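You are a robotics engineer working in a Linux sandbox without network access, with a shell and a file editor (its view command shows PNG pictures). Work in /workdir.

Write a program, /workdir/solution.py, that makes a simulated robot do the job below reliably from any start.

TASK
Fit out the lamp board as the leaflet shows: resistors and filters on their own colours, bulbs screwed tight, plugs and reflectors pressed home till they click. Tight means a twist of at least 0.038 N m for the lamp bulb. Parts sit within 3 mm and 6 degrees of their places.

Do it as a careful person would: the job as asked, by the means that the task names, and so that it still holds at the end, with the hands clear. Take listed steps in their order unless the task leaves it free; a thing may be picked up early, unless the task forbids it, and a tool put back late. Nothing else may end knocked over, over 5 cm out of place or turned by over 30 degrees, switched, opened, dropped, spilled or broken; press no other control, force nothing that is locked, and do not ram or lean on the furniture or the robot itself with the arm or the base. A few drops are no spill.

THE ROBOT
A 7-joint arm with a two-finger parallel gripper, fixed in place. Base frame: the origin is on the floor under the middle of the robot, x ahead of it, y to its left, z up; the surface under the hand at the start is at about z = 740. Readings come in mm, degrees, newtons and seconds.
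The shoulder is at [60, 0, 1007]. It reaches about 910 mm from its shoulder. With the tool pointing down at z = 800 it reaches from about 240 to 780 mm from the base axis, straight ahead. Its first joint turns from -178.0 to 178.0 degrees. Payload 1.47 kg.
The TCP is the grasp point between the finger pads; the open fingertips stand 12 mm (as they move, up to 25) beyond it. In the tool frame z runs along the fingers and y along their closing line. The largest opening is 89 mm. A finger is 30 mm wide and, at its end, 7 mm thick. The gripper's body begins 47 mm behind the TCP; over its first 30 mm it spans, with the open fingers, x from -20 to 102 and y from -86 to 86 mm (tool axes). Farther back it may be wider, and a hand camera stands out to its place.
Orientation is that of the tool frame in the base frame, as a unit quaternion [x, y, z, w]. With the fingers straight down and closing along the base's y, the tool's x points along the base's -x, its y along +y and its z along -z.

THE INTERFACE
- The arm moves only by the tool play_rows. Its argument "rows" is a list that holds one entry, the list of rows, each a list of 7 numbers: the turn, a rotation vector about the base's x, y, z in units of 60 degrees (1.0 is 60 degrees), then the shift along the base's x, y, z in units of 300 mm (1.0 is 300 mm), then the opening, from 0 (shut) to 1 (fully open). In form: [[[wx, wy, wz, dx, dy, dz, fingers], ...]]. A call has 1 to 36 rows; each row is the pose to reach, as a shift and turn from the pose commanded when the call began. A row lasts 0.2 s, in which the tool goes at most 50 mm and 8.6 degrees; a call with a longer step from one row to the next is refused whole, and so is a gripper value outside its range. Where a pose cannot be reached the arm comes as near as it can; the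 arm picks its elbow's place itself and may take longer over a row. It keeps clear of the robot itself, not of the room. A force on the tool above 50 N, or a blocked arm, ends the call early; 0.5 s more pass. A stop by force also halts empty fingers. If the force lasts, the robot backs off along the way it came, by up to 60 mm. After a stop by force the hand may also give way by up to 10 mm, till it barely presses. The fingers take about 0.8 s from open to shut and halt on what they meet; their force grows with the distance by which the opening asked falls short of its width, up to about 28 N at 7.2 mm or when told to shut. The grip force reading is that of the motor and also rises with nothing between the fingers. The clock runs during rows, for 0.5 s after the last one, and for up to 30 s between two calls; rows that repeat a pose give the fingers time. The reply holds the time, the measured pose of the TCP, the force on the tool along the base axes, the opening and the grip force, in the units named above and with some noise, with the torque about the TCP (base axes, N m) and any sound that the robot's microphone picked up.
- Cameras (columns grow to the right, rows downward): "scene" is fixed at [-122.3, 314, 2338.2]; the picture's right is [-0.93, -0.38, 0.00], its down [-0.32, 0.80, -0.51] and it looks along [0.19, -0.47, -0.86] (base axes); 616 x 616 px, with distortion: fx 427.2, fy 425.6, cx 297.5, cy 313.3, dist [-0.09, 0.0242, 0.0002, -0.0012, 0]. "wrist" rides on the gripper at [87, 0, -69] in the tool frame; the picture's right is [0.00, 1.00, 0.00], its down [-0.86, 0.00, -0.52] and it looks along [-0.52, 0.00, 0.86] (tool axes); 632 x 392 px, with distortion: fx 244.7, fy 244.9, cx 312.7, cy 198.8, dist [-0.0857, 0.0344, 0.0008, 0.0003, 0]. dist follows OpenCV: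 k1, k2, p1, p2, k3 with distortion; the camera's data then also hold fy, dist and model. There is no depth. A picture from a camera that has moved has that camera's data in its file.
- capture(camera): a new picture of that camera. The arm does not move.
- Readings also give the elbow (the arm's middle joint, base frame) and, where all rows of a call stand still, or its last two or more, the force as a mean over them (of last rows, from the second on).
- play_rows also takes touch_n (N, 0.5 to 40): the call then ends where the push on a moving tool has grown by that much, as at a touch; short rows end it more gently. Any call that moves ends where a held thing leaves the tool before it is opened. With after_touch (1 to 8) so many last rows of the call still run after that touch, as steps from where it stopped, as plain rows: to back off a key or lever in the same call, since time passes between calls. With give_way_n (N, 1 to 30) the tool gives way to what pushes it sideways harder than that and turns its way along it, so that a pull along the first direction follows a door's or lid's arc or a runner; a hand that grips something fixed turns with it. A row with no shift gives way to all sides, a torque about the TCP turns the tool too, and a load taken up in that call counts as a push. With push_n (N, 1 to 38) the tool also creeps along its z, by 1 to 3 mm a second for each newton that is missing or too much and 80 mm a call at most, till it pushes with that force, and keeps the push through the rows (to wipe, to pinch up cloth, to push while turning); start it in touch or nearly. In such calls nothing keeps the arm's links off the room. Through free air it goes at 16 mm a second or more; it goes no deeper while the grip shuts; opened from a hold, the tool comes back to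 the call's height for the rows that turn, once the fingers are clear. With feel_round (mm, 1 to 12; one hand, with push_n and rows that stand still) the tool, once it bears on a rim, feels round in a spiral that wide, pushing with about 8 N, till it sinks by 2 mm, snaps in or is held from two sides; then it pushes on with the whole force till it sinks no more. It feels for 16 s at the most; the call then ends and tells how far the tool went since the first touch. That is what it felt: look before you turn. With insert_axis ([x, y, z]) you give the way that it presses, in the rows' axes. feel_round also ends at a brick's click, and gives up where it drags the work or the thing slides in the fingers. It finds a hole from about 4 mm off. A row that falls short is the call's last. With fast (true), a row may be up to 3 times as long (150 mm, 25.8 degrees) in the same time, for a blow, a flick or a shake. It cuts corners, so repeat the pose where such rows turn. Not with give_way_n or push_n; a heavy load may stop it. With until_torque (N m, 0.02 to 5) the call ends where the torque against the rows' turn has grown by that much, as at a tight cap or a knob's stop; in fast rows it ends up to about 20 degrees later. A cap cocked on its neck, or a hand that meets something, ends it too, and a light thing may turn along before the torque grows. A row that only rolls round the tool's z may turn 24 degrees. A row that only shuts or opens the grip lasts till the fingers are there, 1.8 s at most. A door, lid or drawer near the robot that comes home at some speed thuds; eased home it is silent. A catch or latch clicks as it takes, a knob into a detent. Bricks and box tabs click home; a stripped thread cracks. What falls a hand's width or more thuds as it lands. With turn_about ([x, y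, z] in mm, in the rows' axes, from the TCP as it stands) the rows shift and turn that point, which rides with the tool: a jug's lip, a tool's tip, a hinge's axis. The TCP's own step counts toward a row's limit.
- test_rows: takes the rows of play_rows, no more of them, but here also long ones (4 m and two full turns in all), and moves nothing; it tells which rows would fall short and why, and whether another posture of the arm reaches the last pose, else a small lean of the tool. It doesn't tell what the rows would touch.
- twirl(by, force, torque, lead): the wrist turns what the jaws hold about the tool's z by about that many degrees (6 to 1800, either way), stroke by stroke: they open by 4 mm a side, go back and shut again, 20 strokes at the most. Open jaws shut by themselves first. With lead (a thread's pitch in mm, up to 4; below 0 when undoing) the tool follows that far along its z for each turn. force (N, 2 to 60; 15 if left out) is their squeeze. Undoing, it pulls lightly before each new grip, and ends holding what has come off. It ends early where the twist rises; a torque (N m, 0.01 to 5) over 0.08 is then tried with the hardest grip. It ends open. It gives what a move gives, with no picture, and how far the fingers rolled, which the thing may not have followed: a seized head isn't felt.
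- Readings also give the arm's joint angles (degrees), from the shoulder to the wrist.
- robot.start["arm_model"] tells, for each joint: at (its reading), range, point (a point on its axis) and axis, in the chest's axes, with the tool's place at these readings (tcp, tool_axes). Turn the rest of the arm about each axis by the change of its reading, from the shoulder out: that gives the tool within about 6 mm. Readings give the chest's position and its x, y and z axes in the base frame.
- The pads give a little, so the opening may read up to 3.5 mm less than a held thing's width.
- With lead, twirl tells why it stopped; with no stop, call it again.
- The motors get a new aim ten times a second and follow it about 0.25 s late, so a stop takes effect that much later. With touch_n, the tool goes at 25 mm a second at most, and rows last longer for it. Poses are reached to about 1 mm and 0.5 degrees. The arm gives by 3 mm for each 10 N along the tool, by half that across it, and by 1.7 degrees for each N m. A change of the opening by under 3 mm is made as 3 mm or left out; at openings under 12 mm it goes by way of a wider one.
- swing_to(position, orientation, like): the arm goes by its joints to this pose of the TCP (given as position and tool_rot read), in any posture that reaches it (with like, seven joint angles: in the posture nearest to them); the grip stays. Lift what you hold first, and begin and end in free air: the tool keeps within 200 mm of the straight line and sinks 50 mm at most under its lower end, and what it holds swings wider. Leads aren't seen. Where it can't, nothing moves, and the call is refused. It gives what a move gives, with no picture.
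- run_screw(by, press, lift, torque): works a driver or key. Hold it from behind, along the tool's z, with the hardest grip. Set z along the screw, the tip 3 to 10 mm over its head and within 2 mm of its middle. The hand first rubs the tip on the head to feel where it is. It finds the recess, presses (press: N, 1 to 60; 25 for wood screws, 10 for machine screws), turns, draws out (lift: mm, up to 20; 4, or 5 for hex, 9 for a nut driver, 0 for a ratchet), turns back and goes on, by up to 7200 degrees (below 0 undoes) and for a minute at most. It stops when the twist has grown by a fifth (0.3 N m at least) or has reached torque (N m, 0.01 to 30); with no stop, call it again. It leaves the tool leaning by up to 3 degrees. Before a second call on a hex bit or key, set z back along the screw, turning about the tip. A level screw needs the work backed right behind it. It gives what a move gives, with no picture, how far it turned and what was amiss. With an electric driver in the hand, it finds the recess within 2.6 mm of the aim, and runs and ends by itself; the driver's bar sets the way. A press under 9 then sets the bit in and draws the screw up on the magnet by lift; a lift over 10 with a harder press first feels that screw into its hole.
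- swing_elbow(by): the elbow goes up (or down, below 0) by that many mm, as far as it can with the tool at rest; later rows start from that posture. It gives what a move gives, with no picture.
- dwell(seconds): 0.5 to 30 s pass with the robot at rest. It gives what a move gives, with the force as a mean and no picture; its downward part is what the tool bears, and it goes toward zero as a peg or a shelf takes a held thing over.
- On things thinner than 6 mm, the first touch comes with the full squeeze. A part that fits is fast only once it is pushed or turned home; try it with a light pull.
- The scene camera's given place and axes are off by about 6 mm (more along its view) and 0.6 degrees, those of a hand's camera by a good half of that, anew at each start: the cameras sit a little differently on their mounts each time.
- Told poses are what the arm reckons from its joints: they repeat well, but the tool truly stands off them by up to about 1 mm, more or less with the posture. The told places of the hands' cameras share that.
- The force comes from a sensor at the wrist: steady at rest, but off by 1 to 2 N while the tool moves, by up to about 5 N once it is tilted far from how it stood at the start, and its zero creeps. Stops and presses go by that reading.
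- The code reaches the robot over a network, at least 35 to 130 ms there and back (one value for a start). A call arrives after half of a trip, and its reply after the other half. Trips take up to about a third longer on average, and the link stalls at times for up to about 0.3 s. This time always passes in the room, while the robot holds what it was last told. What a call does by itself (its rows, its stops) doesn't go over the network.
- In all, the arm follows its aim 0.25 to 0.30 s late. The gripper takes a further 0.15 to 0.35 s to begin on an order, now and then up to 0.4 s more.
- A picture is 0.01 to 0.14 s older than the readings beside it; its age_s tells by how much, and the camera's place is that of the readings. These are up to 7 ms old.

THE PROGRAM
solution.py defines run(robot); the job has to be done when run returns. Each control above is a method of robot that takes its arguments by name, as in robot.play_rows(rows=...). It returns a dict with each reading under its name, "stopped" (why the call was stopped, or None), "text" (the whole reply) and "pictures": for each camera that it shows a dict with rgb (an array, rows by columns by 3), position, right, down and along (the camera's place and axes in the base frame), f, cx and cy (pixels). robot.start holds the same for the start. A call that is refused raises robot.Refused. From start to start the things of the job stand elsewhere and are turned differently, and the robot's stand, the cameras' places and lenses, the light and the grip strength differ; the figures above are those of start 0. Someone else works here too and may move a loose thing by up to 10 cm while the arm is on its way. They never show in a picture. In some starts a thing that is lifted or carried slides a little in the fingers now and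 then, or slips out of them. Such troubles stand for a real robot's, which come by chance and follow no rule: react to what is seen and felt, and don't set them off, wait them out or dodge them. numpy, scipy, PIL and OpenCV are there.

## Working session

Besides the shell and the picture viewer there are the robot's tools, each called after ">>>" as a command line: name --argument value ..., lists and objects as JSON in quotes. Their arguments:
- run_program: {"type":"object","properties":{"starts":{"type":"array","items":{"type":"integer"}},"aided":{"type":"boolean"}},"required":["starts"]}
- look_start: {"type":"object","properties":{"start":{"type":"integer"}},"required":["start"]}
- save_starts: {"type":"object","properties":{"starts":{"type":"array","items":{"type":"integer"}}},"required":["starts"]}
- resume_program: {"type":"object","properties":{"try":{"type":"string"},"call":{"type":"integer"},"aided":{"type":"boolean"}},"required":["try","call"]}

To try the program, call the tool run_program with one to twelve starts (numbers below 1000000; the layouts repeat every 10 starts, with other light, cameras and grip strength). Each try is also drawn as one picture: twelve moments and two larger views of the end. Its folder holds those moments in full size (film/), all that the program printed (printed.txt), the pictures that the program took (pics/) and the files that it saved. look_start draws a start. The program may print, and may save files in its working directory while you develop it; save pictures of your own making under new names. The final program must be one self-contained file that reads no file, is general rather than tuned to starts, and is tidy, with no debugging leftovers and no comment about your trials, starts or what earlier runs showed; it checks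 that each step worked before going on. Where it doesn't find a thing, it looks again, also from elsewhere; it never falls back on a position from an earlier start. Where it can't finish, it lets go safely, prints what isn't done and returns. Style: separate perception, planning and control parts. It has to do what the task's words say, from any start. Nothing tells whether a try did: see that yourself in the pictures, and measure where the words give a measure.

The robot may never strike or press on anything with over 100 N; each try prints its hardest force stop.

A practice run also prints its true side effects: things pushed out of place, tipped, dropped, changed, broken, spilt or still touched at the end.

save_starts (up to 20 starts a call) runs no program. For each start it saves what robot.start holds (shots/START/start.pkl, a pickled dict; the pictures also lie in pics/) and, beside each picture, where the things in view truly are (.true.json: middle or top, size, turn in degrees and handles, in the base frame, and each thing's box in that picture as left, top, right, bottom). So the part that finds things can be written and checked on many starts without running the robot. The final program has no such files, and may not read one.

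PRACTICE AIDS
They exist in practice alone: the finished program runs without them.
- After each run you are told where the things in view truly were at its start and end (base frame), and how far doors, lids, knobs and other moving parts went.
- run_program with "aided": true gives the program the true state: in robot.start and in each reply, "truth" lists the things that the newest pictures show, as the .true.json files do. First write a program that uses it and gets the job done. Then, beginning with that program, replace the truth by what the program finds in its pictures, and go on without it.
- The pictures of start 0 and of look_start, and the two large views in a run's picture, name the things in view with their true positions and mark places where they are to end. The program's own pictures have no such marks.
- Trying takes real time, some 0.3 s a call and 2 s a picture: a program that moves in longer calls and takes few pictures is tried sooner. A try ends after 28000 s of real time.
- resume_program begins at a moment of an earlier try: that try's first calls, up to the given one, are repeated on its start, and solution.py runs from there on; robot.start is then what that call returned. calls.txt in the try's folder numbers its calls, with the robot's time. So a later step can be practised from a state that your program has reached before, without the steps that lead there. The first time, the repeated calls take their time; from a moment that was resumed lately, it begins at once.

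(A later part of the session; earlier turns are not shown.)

View /workdir/dev/a.png

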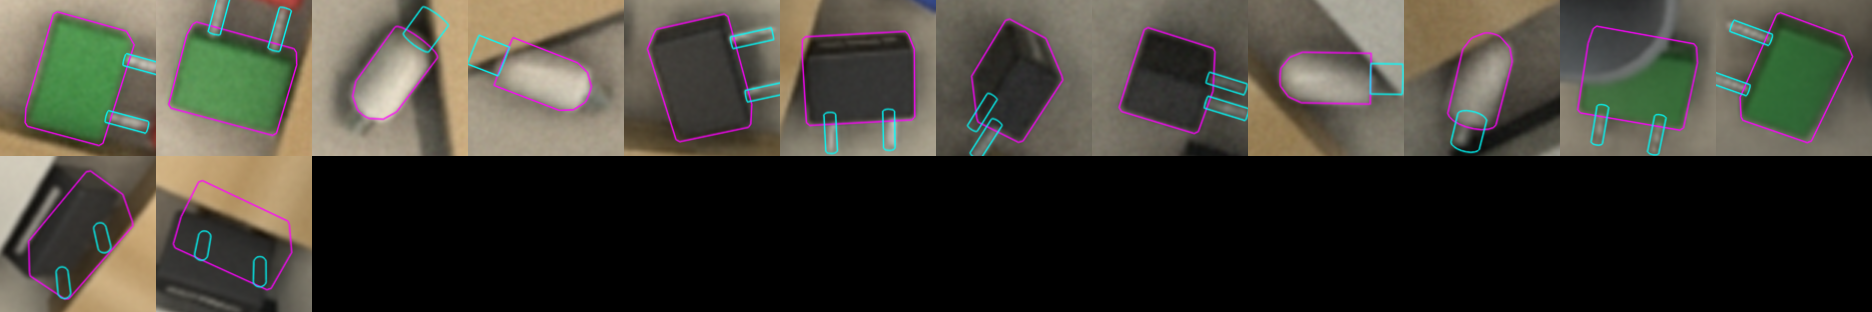

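```bash
cd /workdir; wc -l dev/src/*.py; cat dev/build.py; cat dev/src/00_head.py dev/src/10_kit.py
```

```text
  110 dev/src/00_head.py
  149 dev/src/10_kit.py
  146 dev/src/20_view.py
  111 dev/src/22_fit.py
  124 dev/src/24_find.py
  211 dev/src/26_parts.py
   72 dev/src/30_kin.py
  923 total
import glob,sys
src=''.join(open(f).read() for f in sorted(glob.glob('/workdir/dev/src/*.py')))
extra=''.join(open(f).read() for f in sys.argv[1:])
open('/workdir/dev/lib.py','w').write(src)
open('/workdir/solution.py','w').write(src+extra)
"""Fit out the lamp board in the leaflet's order: bulbs, reflectors, filters, resistors, links.

Parts of this file:
  geometry    frames, and the sizes of the kit and of the hand
  perception  finds the board, the racks, the parts and the clutter in wrist pictures
  planning    arm kinematics, collision checks, grasps and paths
  control     moves, guarded descents, presses
  job         the steps, each with its check and its way to recover

Lengths are in mm, angles in degrees, forces in N. A pose is a 4 x 4 matrix.
"""
import itertools
from dataclasses import dataclass, field
from functools import cached_property, lru_cache

import cv2
import numpy as np
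from scipy.spatial.transform import Rotation


# ======================================================================================
# Geometry
# ======================================================================================

UP = np.array([0.0, 0.0, 1.0])


def frame(position=(0, 0, 0), rotation=None):
    pose = np.eye(4)
    pose[:3, 3] = position
    if rotation is not None:
        pose[:3, :3] = rotation
    return pose


def shift(x, y, z):
    return frame((x, y, z))


def turn(axis, angle):
    """A turn about the x, y or z axis, as a pose."""
    i, j = {"x": (1, 2), "y": (2, 0), "z": (0, 1)}[axis]
    c, s = np.cos(np.radians(angle)), np.sin(np.radians(angle))
    pose = np.eye(4)
    pose[i, i], pose[i, j], pose[j, i], pose[j, j] = c, -s, s, c
    return pose


def twist(step):
    """The pose of a shift (first three numbers) and a rotation vector (last three)."""
    return frame(step[:3], cv2.Rodrigues(np.radians(np.asarray(step[3:], float)))[0])


def inverse(pose):
    return frame(-pose[:3, :3].T @ pose[:3, 3], pose[:3, :3].T)


def apply(pose, points):
    return np.asarray(points, float) @ pose[:3, :3].T + pose[:3, 3]


def moved(pose, offset):
    """The pose shifted along the base axes."""
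    return frame(offset) @ pose


def unit(vectors):
    vectors = np.asarray(vectors, float)
    return vectors / np.maximum(np.linalg.norm(vectors, axis=-1, keepdims=True), 1e-9)


def heading(vector):
    return float(np.degrees(np.arctan2(vector[1], vector[0])))


def wrap(angle):
    return (angle + 180.0) % 360.0 - 180.0


def turn_between(a, b):
    """The rotation vector, in base axes, that takes pose a's orientation to pose b's."""
    return Rotation.from_matrix(b[:3, :3] @ a[:3, :3].T).as_rotvec(degrees=True)


def distance(a, b):
    return float(np.linalg.norm(a[:3, 3] - b[:3, 3]))


def between(a, b, count):
    """Evenly spaced poses on the straight way from a (left out) to b."""
    offset, rotation = b[:3, 3] - a[:3, 3], np.radians(turn_between(a, b))
    return [frame(a[:3, 3] + offset * k / count,
                  cv2.Rodrigues(rotation * k / count)[0] @ a[:3, :3])
            for k in range(1, count + 1)]


def hand_turn(yaw, lean=0.0):
    """The hand pointing down with its camera towards yaw; a positive lean raises the camera."""
    return turn("z", yaw) @ turn("y", -lean) @ turn("x", 180)


def box_corners(low, high):
    return np.array(list(itertools.product(*zip(low, high))), float)


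def finger_reach(gap):
    """How far the fingertips stand beyond the TCP at this opening."""
    return float(np.interp(gap, [0, 8, 16, 24, 34, 40, 50, 70, 89],
                           [24.4, 25.0, 25.2, 25.2, 24.6, 24.2, 23.0, 18.7, 12.1]))



# ======================================================================================
# Geometry: the kit and the hand
# ======================================================================================

def block(length, width, low, high):
    return box_corners((-length / 2, -width / 2, low), (length / 2, width / 2, high))


def bevelled(corners, bevel):
    """A box about the origin with its edges broken."""
    return np.vstack([corners - bevel * np.sign(corners) * (1 - axis) for axis in np.eye(3)])


def drum(*sections):
    """The corners of a round body on the z axis, from (radius, height) pairs."""
    return np.vstack([circle(radius, 20) + height * UP for radius, height in sections])


def circle(radius, count):
    angles = np.linspace(0, 2 * np.pi, count, endpoint=False)
    return radius * np.c_[np.cos(angles), np.sin(angles), np.zeros(count)]


def ring_marks(centre, radius, count):
    """Marks are rows of a point on a line and the direction across that line."""
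    return np.hstack([centre + circle(radius, count), circle(1, count)])


def line_marks(xs, ys, across):
    return np.array([[x, y, 0, *across, 0] for x in xs for y in ys], float)


@dataclass(frozen=True, eq=False)
class Kind:
    """A kind of thing, made of convex pieces: first its body, then what sticks out of it."""

    name: str
    pieces: list
    rests: list = ()            # (turn about x, turn about y, height) of the ways it can lie
    marks: np.ndarray = None    # lines on it that contrast with their ground
    round: bool = False

    @property
    def body(self):
        return self.pieces[0]

    @cached_property
    def corners(self):
        return np.vstack(self.pieces)

    @cached_property
    def boxes(self):
        """The middles and the half sizes of the boxes round the pieces."""
        return (np.array([(piece.max(0) + piece.min(0)) / 2 for piece in self.pieces]),
                np.array([np.ptp(piece, axis=0) / 2 for piece in self.pieces]))


LANES = (-75.0, 0.0, 75.0)                      # board x of the three circuits
LAMP_Y, RESISTOR_Y, LINK_Y = 56.0, -18.0, -66.0
RING_RADIUS, HOLDER_HEIGHT, PIN_X = 25.75, 12.0, 9.5
RACK_SEATS = [(x, y) for x in (-60.0, 0.0, 60.0) for y in (-45.0, 45.0)]

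# The frames of the board and of the racks lie in the middle of their tops.
BOARD = Kind(
    "board",
    [block(240, 200, -32, 0)] + [drum((11, 0), (11, HOLDER_HEIGHT)) + (x, LAMP_Y, 0) for x in LANES],
    marks=np.vstack(
        [ring_marks((x, LAMP_Y, 0), RING_RADIUS, 12) for x in LANES]
        + [line_marks(LANES, (22, 14, 6, -38, -45, -85), (1, 0))]
        + [line_marks((x - 13, x + 13), (-6, -17, -29), (1, 0)) for x in LANES]
        + [line_marks((-92, -60, -45, -30, -15, 15, 30, 45, 60, 92), (-92, 92), (0, 1))]))
PLUG_RACK = Kind(
    "plug rack", [block(180, 190, -22, 0)],
    marks=np.vstack([line_marks([x], (y - PIN_X, y + PIN_X), across)
                     for x, y in RACK_SEATS for across in ((1, 0), (0, 1))]))
BULB_RACK = Kind("bulb rack", [block(220, 240, -19, 0)])
# The leaflet leans back along x from its foot; it is modelled as a flight of steps.
LEAFLET = Kind("leaflet", [box_corners((x, -225, 0), (195, 225, 22.5 + 2 * x)) for x in range(0, 122, 11)])

# A part's frame lies in the middle of its body; its z points up once it is fitted.
PLUG = Kind("plug",
            [bevelled(block(34, 16, -12.3, 12.3), 1.0)]
            + [drum((1.9, -25.3), (1.9, -12.3)) + (x, 0, 0) for x in (-PIN_X, PIN_X)],
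            rests=[(90, 0, 8.0), (0, 0, 12.3), (0, 90, 17.0)])
BULB = Kind("bulb",
            [drum((8, -14.1), (8, 7.5), (6.3, 11.5), (3, 14.1)), drum((4.8, -24.1), (4.8, -14.1))],
            rests=[(90, 0, 8.0), (0, 0, 14.1)], round=True)
FILTER = Kind("filter", [drum((21.5, -8), (22, 4), (18.5, 7.5)), drum((18, -13.5), (18, -8))],
              rests=[(0, 0, 13.5), (180, 0, 7.5), (90, 0, 22.0)], round=True)
REFLECTOR = Kind("reflector", [drum((18.5, -26), (22, 26))], rests=[(0, 0, 26.0)],
                 marks=ring_marks((0, 0, 26), 21, 24), round=True)

COLOURS = ("red", "green", "blue")


def is_printed(points):
    """Which points of the board's top, in its frame, are on or close by its lines and holders."""
    x, y = np.abs(points[..., :1] - LANES).min(-1), points[..., 1]
    radius = np.hypot(x, y - LAMP_Y)
    return ((radius < 15) | (np.abs(radius - RING_RADIUS) < 3.5) | (x < 3.5) | (np.abs(np.abs(y) - 92) < 3)
            | (np.abs(x - 13) < 3.5) & (np.abs(y - RESISTOR_Y) < 18))


@dataclass(eq=False)
class Thing:
    kind: Kind
    colour: str
    pose: np.ndarray
    match: float = 1.0      # how well the pictures bear out the pose, 0 to 1

    def __str__(self):
        return f"{self.colour} {self.kind.name}"

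    @property
    def position(self):
        return self.pose[:3, 3]

    @property
    def tilt(self):
        return float(np.degrees(np.arccos(np.clip(self.pose[2, 2], -1, 1))))

    def at(self, pose, match=1.0):
        return Thing(self.kind, self.colour, pose, match)


PAD_HALF_WIDTH = 15.0
CAMERA_MOUNT = frame((87, 0, -69), np.array([[0, 1, 0], [-0.856, 0, -0.517], [-0.517, 0, 0.856]]).T)


def finger_pieces(gap):
    """The two fingers with their knuckles, as convex pieces in the tool frame."""
    inner, tip, outer = gap / 2, finger_reach(gap), 55 + 0.36 * gap
    outlines = [
        (PAD_HALF_WIDTH, [(inner, tip), (inner + 7, tip), (inner + 7, tip - 39), (inner, tip - 39)]),
        (8, [(inner + 7, tip - 15), (inner + 13, tip - 19), (inner + 13, tip - 39), (inner + 7, tip - 39)]),
        (17, [(inner + 1, tip - 38), (inner + 18, tip - 38), (outer, -37), (outer, -60), (inner + 1, -60)]),
    ]
    return [np.array([(x, side * y, z) for x in (-half, half) for y, z in outline])
            for half, outline in outlines for side in (-1, 1)]


def hand_pieces(gap):
    """The whole hand: fingers, palm, camera and the body up to the wrist."""
    outer = 55 + 0.36 * gap
    return finger_pieces(gap) + [box_corners((-21, -outer, -85), (21, outer, -46)),
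                                 box_corners((20, -24, -115), (104, 24, -71)),
                                 drum((42, -72), (57, -86), (57, -260))]
```

```bash
cd /workdir; cat dev/src/20_view.py dev/src/22_fit.py
```

```text
# ======================================================================================
# Perception: pictures
# ======================================================================================

@dataclass
class Eye:
    """What has been learnt about the wrist camera."""

    correction: np.ndarray = field(default_factory=frame)     # from its told to its true pose
    white: np.ndarray = field(default_factory=lambda: np.full(3, 200.0))


def disc(radius):
    return cv2.getStructuringElement(cv2.MORPH_ELLIPSE, (2 * radius + 1, 2 * radius + 1))


def sample(image, pixels):
    """The image at an array of pixel positions of any shape."""
    flat = np.asarray(pixels, np.float32).reshape(-1, 2)
    rows = np.resize(flat, (len(flat) // 1000 + 1, 1000, 2))
    values = cv2.remap(image, rows, None, cv2.INTER_LINEAR, borderMode=cv2.BORDER_REPLICATE)
    return values.reshape(-1, *image.shape[2:])[:len(flat)].reshape(pixels.shape[:-1] + image.shape[2:])


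def fill_hull(image, pixels, value):
    hull = cv2.convexHull(np.round(np.clip(pixels, -3000, 3000)).astype(np.int32))
    cv2.fillConvexPoly(image, hull, value)


class View:
    """One wrist picture and the place that it was taken from."""

    def __init__(self, picture, gap, eye):
        axes = np.array([picture["right"], picture["down"], picture["along"]], float).T
        self.told = frame(picture["position"], Rotation.from_matrix(axes).as_matrix())
        self.rgb, self.gap, self.eye = picture["rgb"], gap, eye
        self.focal = np.array([picture["f"], picture.get("fy", picture["f"])])
        self.centre = np.array([picture["cx"], picture["cy"]])
        self.distortion = picture.get("dist", np.zeros(5))
        self.develop()

    def develop(self):
        """Works out all that depends on what is known of the camera."""
        self.pose = self.told @ self.eye.correction
        self.colours = cv2.GaussianBlur(self.rgb.astype(np.float32), (0, 0), 0.6)
        self.colours /= self.eye.white.astype(np.float32)
        self.images = {}
        covered = np.zeros(self.rgb.shape[:2], np.uint8)
        for piece in finger_pieces(self.gap):
            fill_hull(covered, self.project(apply(self.told @ inverse(CAMERA_MOUNT), piece)), 1)
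        covered[[0, -1]] = covered[:, [0, -1]] = covered[-22:] = 1
        self.open = 1 - cv2.dilate(covered, disc(4)).astype(np.float32)

    @property
    def origin(self):
        return self.pose[:3, 3]

    def project(self, points):
        local = (points - self.origin) @ self.pose[:3, :3]
        depth = np.maximum(local[..., 2], 1.0)
        x, y = np.clip(local[..., 0] / depth, -3, 3), np.clip(local[..., 1] / depth, -3, 3)
        k1, k2, p1, p2, k3 = self.distortion
        r = x * x + y * y
        gain = 1 + r * (k1 + r * (k2 + r * k3))
        return self.centre + self.focal * np.stack([x * gain + 2 * p1 * x * y + p2 * (r + 2 * x * x),
                                                    y * gain + 2 * p2 * x * y + p1 * (r + 2 * y * y)], -1)

    def read(self, name, points):
        """One of the images that likeness() makes, at these points of the room."""
        if name not in self.images:
            self.images[name] = likeness(self.colours, name)
        return sample(self.images[name], self.project(points))

    def sees(self, points, things=()):
        """Which of the points are in the picture and hidden by neither the hand nor the things."""
        seen = sample(self.open, self.project(points)) > 0.5
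        if not things:
            return seen
        middles = np.vstack([apply(thing.pose, thing.kind.boxes[0]) for thing in things]) - self.origin
        halves = np.vstack([thing.kind.boxes[1] for thing in things])
        axes = np.array([thing.pose[:3, :3] for thing in things for _ in thing.kind.pieces])
        rays = points[seen] - self.origin
        grazing = np.sqrt(np.maximum(np.sum(middles ** 2 - halves ** 2, axis=1), 0))
        ray, box = np.nonzero(unit(rays) @ middles.T > grazing)
        way = np.einsum("ki,kij->kj", rays[ray], axes[box]) + 1e-9
        middle = np.einsum("ki,kij->kj", middles, axes)[box] / way
        half = np.abs(halves[box] / way)
        enter, leave = (middle - half).max(1), (middle + half).min(1)
        seen[seen] = np.bincount(ray[(enter < leave) & (enter < 0.99)], minlength=len(rays)) == 0
        return seen

    def sees_plainly(self, points, things):
        """Like sees(), but leaves out what lies against the board's print, holders or dark sides."""
        seen = self.sees(points, things)
        for board in (thing for thing in things if thing.kind is BOARD):
            start, ends = apply(inverse(board.pose), self.origin), apply(inverse(board.pose), points)
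            top, foot = (start + (ends - start) * (level - start[2]) / (ends - start)[..., 2:] for level in (0, -32))
            on_top, on_foot = (np.all(np.abs(spots[..., :2]) < BOARD.body.max(0)[:2] + margin, axis=-1)
                               for spots, margin in ((top, -1), (foot, 2)))
            seen &= ~np.where(on_top, is_printed(top), on_foot)
        return seen

    def outline(self, corners, count):
        """Points on the silhouette of a convex piece, and the outward directions there."""
        loop = corners[cv2.convexHull(self.project(corners).astype(np.float32), returnPoints=False)[:, 0]]
        edges = np.roll(loop, -1, 0) - loop
        normals = np.cross(edges, unit(loop - self.origin))
        lengths = np.linalg.norm(normals, axis=1)
        ends = np.cumsum(lengths)
        steps = (np.arange(count) + 0.5) * ends[-1] / count
        index = np.searchsorted(ends, steps)
        points = loop[index] + edges[index] * (1 - (ends[index] - steps) / lengths[index])[:, None]
        normals = unit(normals[index])
        return points, normals * np.sign(np.sum(normals * (points - corners.mean(0))))


def likeness(colours, name):
    """An image that is higher on the named colour than around it, by about 1 or more.

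    The name "foreign" marks all that has not the colour of the table.
    """
    red, green, blue = cv2.split(colours)
    darkest, brightest = cv2.min(cv2.min(red, green), blue), cv2.max(cv2.max(red, green), blue)
    if name == "red":
        return np.clip((red - green - 0.8 * np.abs(green - blue)) / (0.1 + 0.2 * red), 0, 1.3)
    if name == "green":
        return np.clip((green - cv2.max(red, blue)) / (0.05 + 0.16 * green), 0, 1.3)
    if name == "blue":
        return np.clip((blue - cv2.max(red, green)) / (0.07 + 0.2 * blue), 0, 1.3)
    if name == "black":
        return np.clip((0.62 - brightest - 2 * np.maximum(blue - red - 0.04, 0)) / 0.25, -0.3, 1.4)
    if name == "wood":
        return np.clip((green - blue) / (0.02 + 0.2 * green), 0, 1.2) * (red < 1.5 * green) * (red > green)
    if name == "white":
        return darkest / 0.08
    if name == "colours":
        return colours
    if name == "bright line":
        return np.minimum(cv2.morphologyEx(darkest, cv2.MORPH_TOPHAT, disc(4)) / 0.2, 1)
    if name == "dark line":
        return np.minimum(cv2.morphologyEx(darkest, cv2.MORPH_BLACKHAT, disc(5)) / 0.3, 1)
    red, green, blue = cv2.split(cv2.GaussianBlur(colours, (0, 0), 2.0))
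    grey = (green < 0.64) & (blue > 0.985 * green)
    return (grey | (np.abs(red / green - 1.015) > 0.075) | (blue > 1.04 * green)).astype(np.float32)


# ======================================================================================
# Perception: fitting a thing's pose to pictures
# ======================================================================================

ON_LEVEL = [0, 1, 5]            # the shifts and turns that a fit may make
UPRIGHT = [0, 1, 2, 5]
FREE = [0, 1, 2, 3, 4, 5]


def outline_sightings(view, thing, others, reach):
    """Where the picture shows the thing's silhouette.

    Gives the points that should show, the normals of the planes in which the camera sees them,
    how far off these planes they are seen, and how clearly (0 to 1).
    """
    points, normals = view.outline(apply(thing.pose, thing.kind.body), 48)
    shown = view.sees_plainly(points + 2 * normals, others) & view.sees(points - 2 * normals, others)
    points, normals = points[shown], normals[shown]
    steps = np.linspace(-reach, reach, 21)
    lines = points[:, None] + normals[:, None] * steps[:, None]

    def fall(name, width):
        inner, outer = view.read(name, np.array([lines - width * normals[:, None], lines + width * normals[:, None]]))
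        return inner - outer

    contrast = np.clip(fall(thing.colour, 1.8), 0, 1)
    sharpness = np.linalg.norm(fall("colours", 0.6), axis=-1) * contrast
    weights = np.maximum(sharpness - 0.6 * sharpness.max(1, keepdims=True, initial=0), 0) + 1e-9
    weights /= weights.sum(1, keepdims=True)
    return points, normals, weights @ steps, np.minimum(np.sum(weights * contrast, 1) / 0.6, 1)


def mark_sightings(view, thing, others, reach):
    """Where the picture shows the lines on the thing; gives the same as outline_sightings."""
    points = apply(thing.pose, thing.kind.marks[:, :3])
    across = thing.kind.marks[:, 3:] @ thing.pose[:3, :3].T
    reach += 3.5
    shown = view.sees(points + reach * across, others) & view.sees(points - reach * across, others)
    points, across = points[shown], across[shown]
    steps = np.linspace(-reach, reach, 41)
    profiles = view.read("white", points[:, None] + across[:, None] * steps[:, None])
    profiles *= 1 if thing.kind is REFLECTOR else -1
    ground = np.maximum(profiles[:, :14].min(1), profiles[:, -14:].min(1))[:, None]
    if thing.kind is not REFLECTOR:
        ground = np.maximum(profiles[:, :3].mean(1), profiles[:, -3:].mean(1))[:, None]
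    peaks = (profiles - ground).max(1, keepdims=True, initial=1e-6)
    weights = np.maximum(profiles - ground - 0.25 * peaks, 0) + 1e-9
    normals = unit(np.cross(np.cross(across, thing.pose[:3, 2]), points - view.origin))
    offsets = weights @ steps / weights.sum(1) * np.sum(normals * across, 1)
    return points, normals, offsets, np.clip(peaks[:, 0] / 1.2 - 0.3, 0, 1)


def sightings(views, thing, others, reach, find=None):
    find = find or (outline_sightings if thing.kind.marks is None else mark_sightings)
    return [np.concatenate(column) for column in zip(*(find(view, thing, others, reach) for view in views))]


def leverage(points, normals, centre):
    """How far the points move along their normals for each shift, and each turn about centre."""
    return np.hstack([normals, np.radians(np.cross(points - centre, normals))])


def robust_solution(matrix, offsets, clearness, scale):
    """The damped least-squares step that makes up the offsets, with outliers weighted down."""
    step = np.zeros(matrix.shape[1])
    for _ in range(5):
        weighted = matrix.T * clearness / (1 + ((offsets - matrix @ step) / scale) ** 2)
        step = np.linalg.solve(weighted @ matrix + 0.03 * np.eye(len(step)), weighted @ offsets)
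    return step


def nudged(pose, step):
    """The pose after a shift along and a turn about the base axes through its own origin."""
    return frame(pose[:3, 3] + step[:3], twist(step)[:3, :3] @ pose[:3, :3])


def refine(views, thing, others, freedom=ON_LEVEL, reaches=(4.5, 3.0, 2.2), find=None):
    """A copy of the thing with its pose fitted to the views, and its match set."""
    fitted = thing.at(thing.pose)
    for reach in reaches:
        points, normals, offsets, clearness = sightings(views, fitted, others, reach, find)
        step = np.zeros(6)
        step[freedom] = robust_solution(leverage(points, normals, fitted.position)[:, freedom],
                                        offsets, clearness, reach / 3)
        fitted.pose = nudged(fitted.pose, step)
    _, _, offsets, clearness = sightings(views, fitted, others, 2.5, find)
    fitted.match = float(np.sum(clearness * np.exp(-(offsets / 1.6) ** 2)) / max(len(offsets) + 4, 24))
    return fitted


def calibrate(views, board, others):
    """Finds the camera's true pose on the hand and the board's pose from views of its print.

    The board's height is taken as it is given.
    """
    eye = views[0].eye
    for reach in (4.5, 4.5, 3.0, 2.0, 2.0):
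        rows, offsets, clearness = [], [], []
        for view in views:
            points, normals, offset, clear = mark_sightings(view, board, others, reach)
            rows.append(np.hstack([leverage(points, normals, board.position)[:, ON_LEVEL],
                                   -leverage(points, normals, view.origin) @ np.kron(np.eye(2), view.pose[:3, :3])]))
            offsets.append(offset)
            clearness.append(clear)
        step = robust_solution(np.vstack(rows), np.concatenate(offsets), np.concatenate(clearness), reach / 4)
        board.pose = nudged(board.pose, np.array([step[0], step[1], 0, 0, 0, step[2]]))
        eye.correction = eye.correction @ twist(step[3:])
        for view in views:
            view.develop()
```

```bash
cd /workdir; cat dev/src/24_find.py dev/src/30_kin.py
```

```text
# ======================================================================================
# Perception: the board, the racks and the clutter
# ======================================================================================

class Grid:
    """Square cells over the part of the table that the arm can work on."""

    LOW, HIGH = np.array([150.0, -640.0]), np.array([990.0, 640.0])

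    def __init__(self, cell):
        self.cell = cell
        self.shape = tuple(((self.HIGH - self.LOW) / cell).astype(int)[::-1])

    def points(self, height):
        rows, columns = np.indices(self.shape)
        return np.dstack([self.LOW + self.cell * np.dstack([columns, rows]), np.broadcast_to(height, self.shape)])

    def pixels(self, points):
        return (points[..., :2] - self.LOW) / self.cell


MAP = Grid(3.0)


def mosaic(views, name, points, things=()):
    """The mean of an image over the views that see each point; a lone view counts for less."""
    total, count = np.zeros(points.shape[:-1]), np.zeros(points.shape[:-1])
    for view in views:
        seen = view.sees_plainly(points, things)
        total[seen] += view.read(name, points[seen])
        count += seen
    return (total / (count + 0.3)).astype(np.float32)


def best_overlay(image, spots, weights, yaws):
    """The level pose at which the weighted spots cover the most of a mosaic."""
    half = int(np.linalg.norm(spots, axis=1).max() / MAP.cell) + 1
    best = (-np.inf, None)
    for yaw in yaws:
        kernel = np.zeros((2 * half + 1, 2 * half + 1), np.float32)
        cells = np.round(apply(turn("z", yaw), spots) / MAP.cell).astype(int) + half
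        np.add.at(kernel, (cells[:, 1], cells[:, 0]), weights)
        _, score, _, cell = cv2.minMaxLoc(cv2.filter2D(image, -1, kernel, borderType=cv2.BORDER_CONSTANT))
        if score > best[0]:
            best = (score, shift(*(MAP.LOW + MAP.cell * np.array(cell)), 0) @ turn("z", yaw))
    return best[1]


def find_board(views, table, others=()):
    top = table - BOARD.body[:, 2].min()
    ink = cv2.GaussianBlur(mosaic(views, "dark line", MAP.points(top)), (0, 0), 0.8)
    points, across = BOARD.marks[:, :3], BOARD.marks[:, 3:]
    pose = best_overlay(ink, np.vstack([points, points + 7 * across, points - 7 * across]),
                        np.repeat([1, -0.5, -0.5], len(points)), np.arange(0, 360, 3))
    return refine(views, Thing(BOARD, "white", moved(pose, top * UP)), others, reaches=(4.5, 4.5, 3.0))


def paper_white(views, board):
    """The colour that the board's blank paper has in the pictures."""
    blank = apply(board.pose, line_marks((-37, 37), range(-80, 20, 10), (1, 0))[:, :3])
    return np.median(np.vstack([sample(view.rgb, view.project(blank[view.sees(blank)])) for view in views]), 0)


def lane_colours(views, board):
    """The colour of each lane, read from the rings round the lamp holders."""
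    rings = np.array([apply(board.pose, circle(RING_RADIUS, 24) + (x, LAMP_Y, 0)) for x in LANES])
    shares = {colour: mosaic(views, colour, rings).mean(1) for colour in COLOURS}
    return max(itertools.permutations(COLOURS),
               key=lambda order: sum(shares[colour][lane] for lane, colour in enumerate(order)))


def find_rack(views, kind, table, others):
    top = table - kind.body[:, 2].min()
    points = MAP.points(top)
    wood = mosaic(views, "wood", points)
    for other in others:
        if other.kind in (BOARD, PLUG_RACK, BULB_RACK):
            wood[covers(other, points, 4.0)] = 0
    half = kind.body.max(0)
    spots = line_marks(np.arange(-141, 142, 3), np.arange(-141, 142, 3), (1, 0))[:, :3]
    outside = (np.abs(spots) - half)[:, :2].max(1)
    near = outside < 16
    pose = best_overlay(wood - 0.5, spots[near], np.where(outside[near] < 0, 1.0, -1.0), np.arange(0, 90, 3))
    fits = [refine(views, Thing(kind, "wood", moved(pose, top * UP) @ turn("z", yaw)), others,
                   reaches=(12, 8, 4, 3), find=outline_sightings) for yaw in (0, 90)]
    if kind.marks is not None:
        fits = [refine(views, fit, others) for fit in fits]
    return max(fits, key=lambda fit: fit.match)


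def covers(thing, points, margin=0.0):
    """Which points lie over or under the body of a level thing."""
    local, body = apply(inverse(thing.pose), points)[..., :2], thing.kind.body[:, :2]
    return np.all((local > body.min(0) - margin) & (local < body.max(0) + margin), axis=-1)


def find_racks(views, table, board):
    """The plug rack and the bulb rack."""
    pairs = []
    for kinds in itertools.permutations((PLUG_RACK, BULB_RACK)):
        first = find_rack(views, kinds[0], table, [board])
        pairs.append({rack.kind: rack for rack in (first, find_rack(views, kinds[1], table, [board, first]))})
    best = max(pairs, key=lambda pair: sum(rack.match for rack in pair.values()))
    return best[PLUG_RACK], best[BULB_RACK]


def find_leaflet(views, table, others):
    """The leaflet, from the straight line of its foot, which has print behind it."""
    lines = cv2.GaussianBlur(mosaic(views, "dark line", MAP.points(table), others), (0, 0), 0.7)
    spots = line_marks((0, -8, 40, 60, 80), np.arange(-208, 209, 4), (1, 0))[:, :3]
    weights = np.repeat([1, -1, 0.15, 0.15, 0.15], len(spots) // 5)
    pose = best_overlay(lines, spots, weights, np.arange(-45, 45.5, 1.0))
    return Thing(LEAFLET, "white", moved(pose, table * UP))


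def find_clutter(views, table, furniture):
    """A map of the wide patches where neither the bare table nor the kit shows."""
    points = MAP.points(table)
    votes = sum(view.sees(points, furniture) * np.where(view.read("foreign", points) > 0.5, 1, -2)
                for view in views)
    foreign = (votes >= 0) & ~np.any([covers(thing, points, 12.0) for thing in furniture], axis=0)
    return cv2.morphologyEx(foreign.astype(np.uint8), cv2.MORPH_OPEN, disc(9)) > 0

# ======================================================================================
# Planning: kinematics
# ======================================================================================

class Kinematics:
    """The arm's chain, from the model that the robot gives. Works on many postures at once."""

    MARGIN = 9.0            # kept to the joints' ends
    LEAST_ELBOW = 38.0      # the arm counts as stretched below this bend
    LEAST_WRIST = 14.0      # the wrist is nearly singular below this bend

    def __init__(self, start):
        model = start["arm_model"]
        chest = frame(start["chest position"], np.array(start["chest axes"], float).T)
        self.at = np.array(model["at"], float)
        self.points = apply(chest, model["point"])
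        self.axes = unit(model["axis"]) @ chest[:3, :3].T
        tool_axes = Rotation.from_matrix(np.array(model["tool_axes"], float).T).as_matrix()
        self.tool = chest @ frame(model["tcp"], tool_axes)
        self.low, self.high = np.array(model["range"], float).T + [[self.MARGIN], [-self.MARGIN]]
        self.low[3], self.low[5] = self.LEAST_ELBOW, self.LEAST_WRIST
        self.cross = np.array([np.cross(np.eye(3), axis) for axis in self.axes])

    def azimuth(self, position):
        return heading(np.asarray(position)[:2] - self.points[0, :2])

    def forward(self, joints):
        """Tool poses, and a point on and the direction of each joint's axis."""
        angles = np.radians(np.atleast_2d(joints) - self.at)[:, :, None, None]
        turns = (np.eye(3) + np.sin(angles) * self.cross
                 + (1 - np.cos(angles)) * (self.cross @ self.cross))
        links = np.tile(np.eye(4), (len(turns), 7, 1, 1))
        links[..., :3, :3] = turns
        links[..., :3, 3] = self.points - np.einsum("nkij,kj->nki", turns, self.points)
        for k in range(1, 7):
            links[:, k] = links[:, k - 1] @ links[:, k]
        points = np.einsum("nkij,kj->nki", links[..., :3, :3], self.points) + links[..., :3, 3]
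        axes = np.einsum("nkij,kj->nki", links[..., :3, :3], self.axes)
        return links[:, 6] @ self.tool, points, axes

    def solve(self, poses, seed=None):
        """Elbow-up postures for tool poses, and which of them the arm can take."""
        poses = np.asarray(poses, float).reshape(-1, 4, 4)
        if seed is None:
            joints = np.tile([0.0, 25.0, 0.0, 95.0, 0.0, 60.0, 0.0], (len(poses), 1))
            wrist = poses[:, :3, 3] - 200 * poses[:, :3, 2] - self.points[0]
            joints[:, 0] = np.degrees(np.arctan2(wrist[:, 1], wrist[:, 0]))
            spin = np.swapaxes(self.forward(joints)[0][:, :3, :3], 1, 2) @ poses[:, :3, :3]
            joints[:, 6] = np.degrees(np.arctan2(spin[:, 1, 0] - spin[:, 0, 1],
                                                 spin[:, 0, 0] + spin[:, 1, 1]))
        else:
            joints = np.array(np.broadcast_to(seed, (len(poses), 7)), float)
        for _ in range(30):
            tools, points, axes = self.forward(joints)
            turns = poses[:, :3, :3] @ np.swapaxes(tools[:, :3, :3], 1, 2)
            error = np.hstack([(poses[:, :3, 3] - tools[:, :3, 3]) / 300,
                               Rotation.from_matrix(turns).as_rotvec()])
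            if np.abs(error).max() < 2e-4:
                break
            jacobian = np.concatenate([np.cross(axes, tools[:, None, :3, 3] - points) / 300, axes], 2)
            jacobian[:, 2] = 0
            gram = np.swapaxes(jacobian, 1, 2) @ jacobian + 5e-4 * np.eye(6)
            step = (jacobian @ np.linalg.solve(gram, error[..., None]))[..., 0]
            joints += np.degrees(step / np.maximum(np.abs(step).max(1, keepdims=True) / 0.4, 1))
            joints[:, 3] = np.maximum(joints[:, 3], self.LEAST_ELBOW - 5)
            joints[:, 5] = np.maximum(joints[:, 5], self.LEAST_WRIST - 5)
        if seed is None:
            joints[:, 6] = wrap(joints[:, 6])
        within = np.all((joints >= self.low) & (joints <= self.high), axis=1)
        return joints, within & (np.abs(error).max(1) < 2e-3)
```

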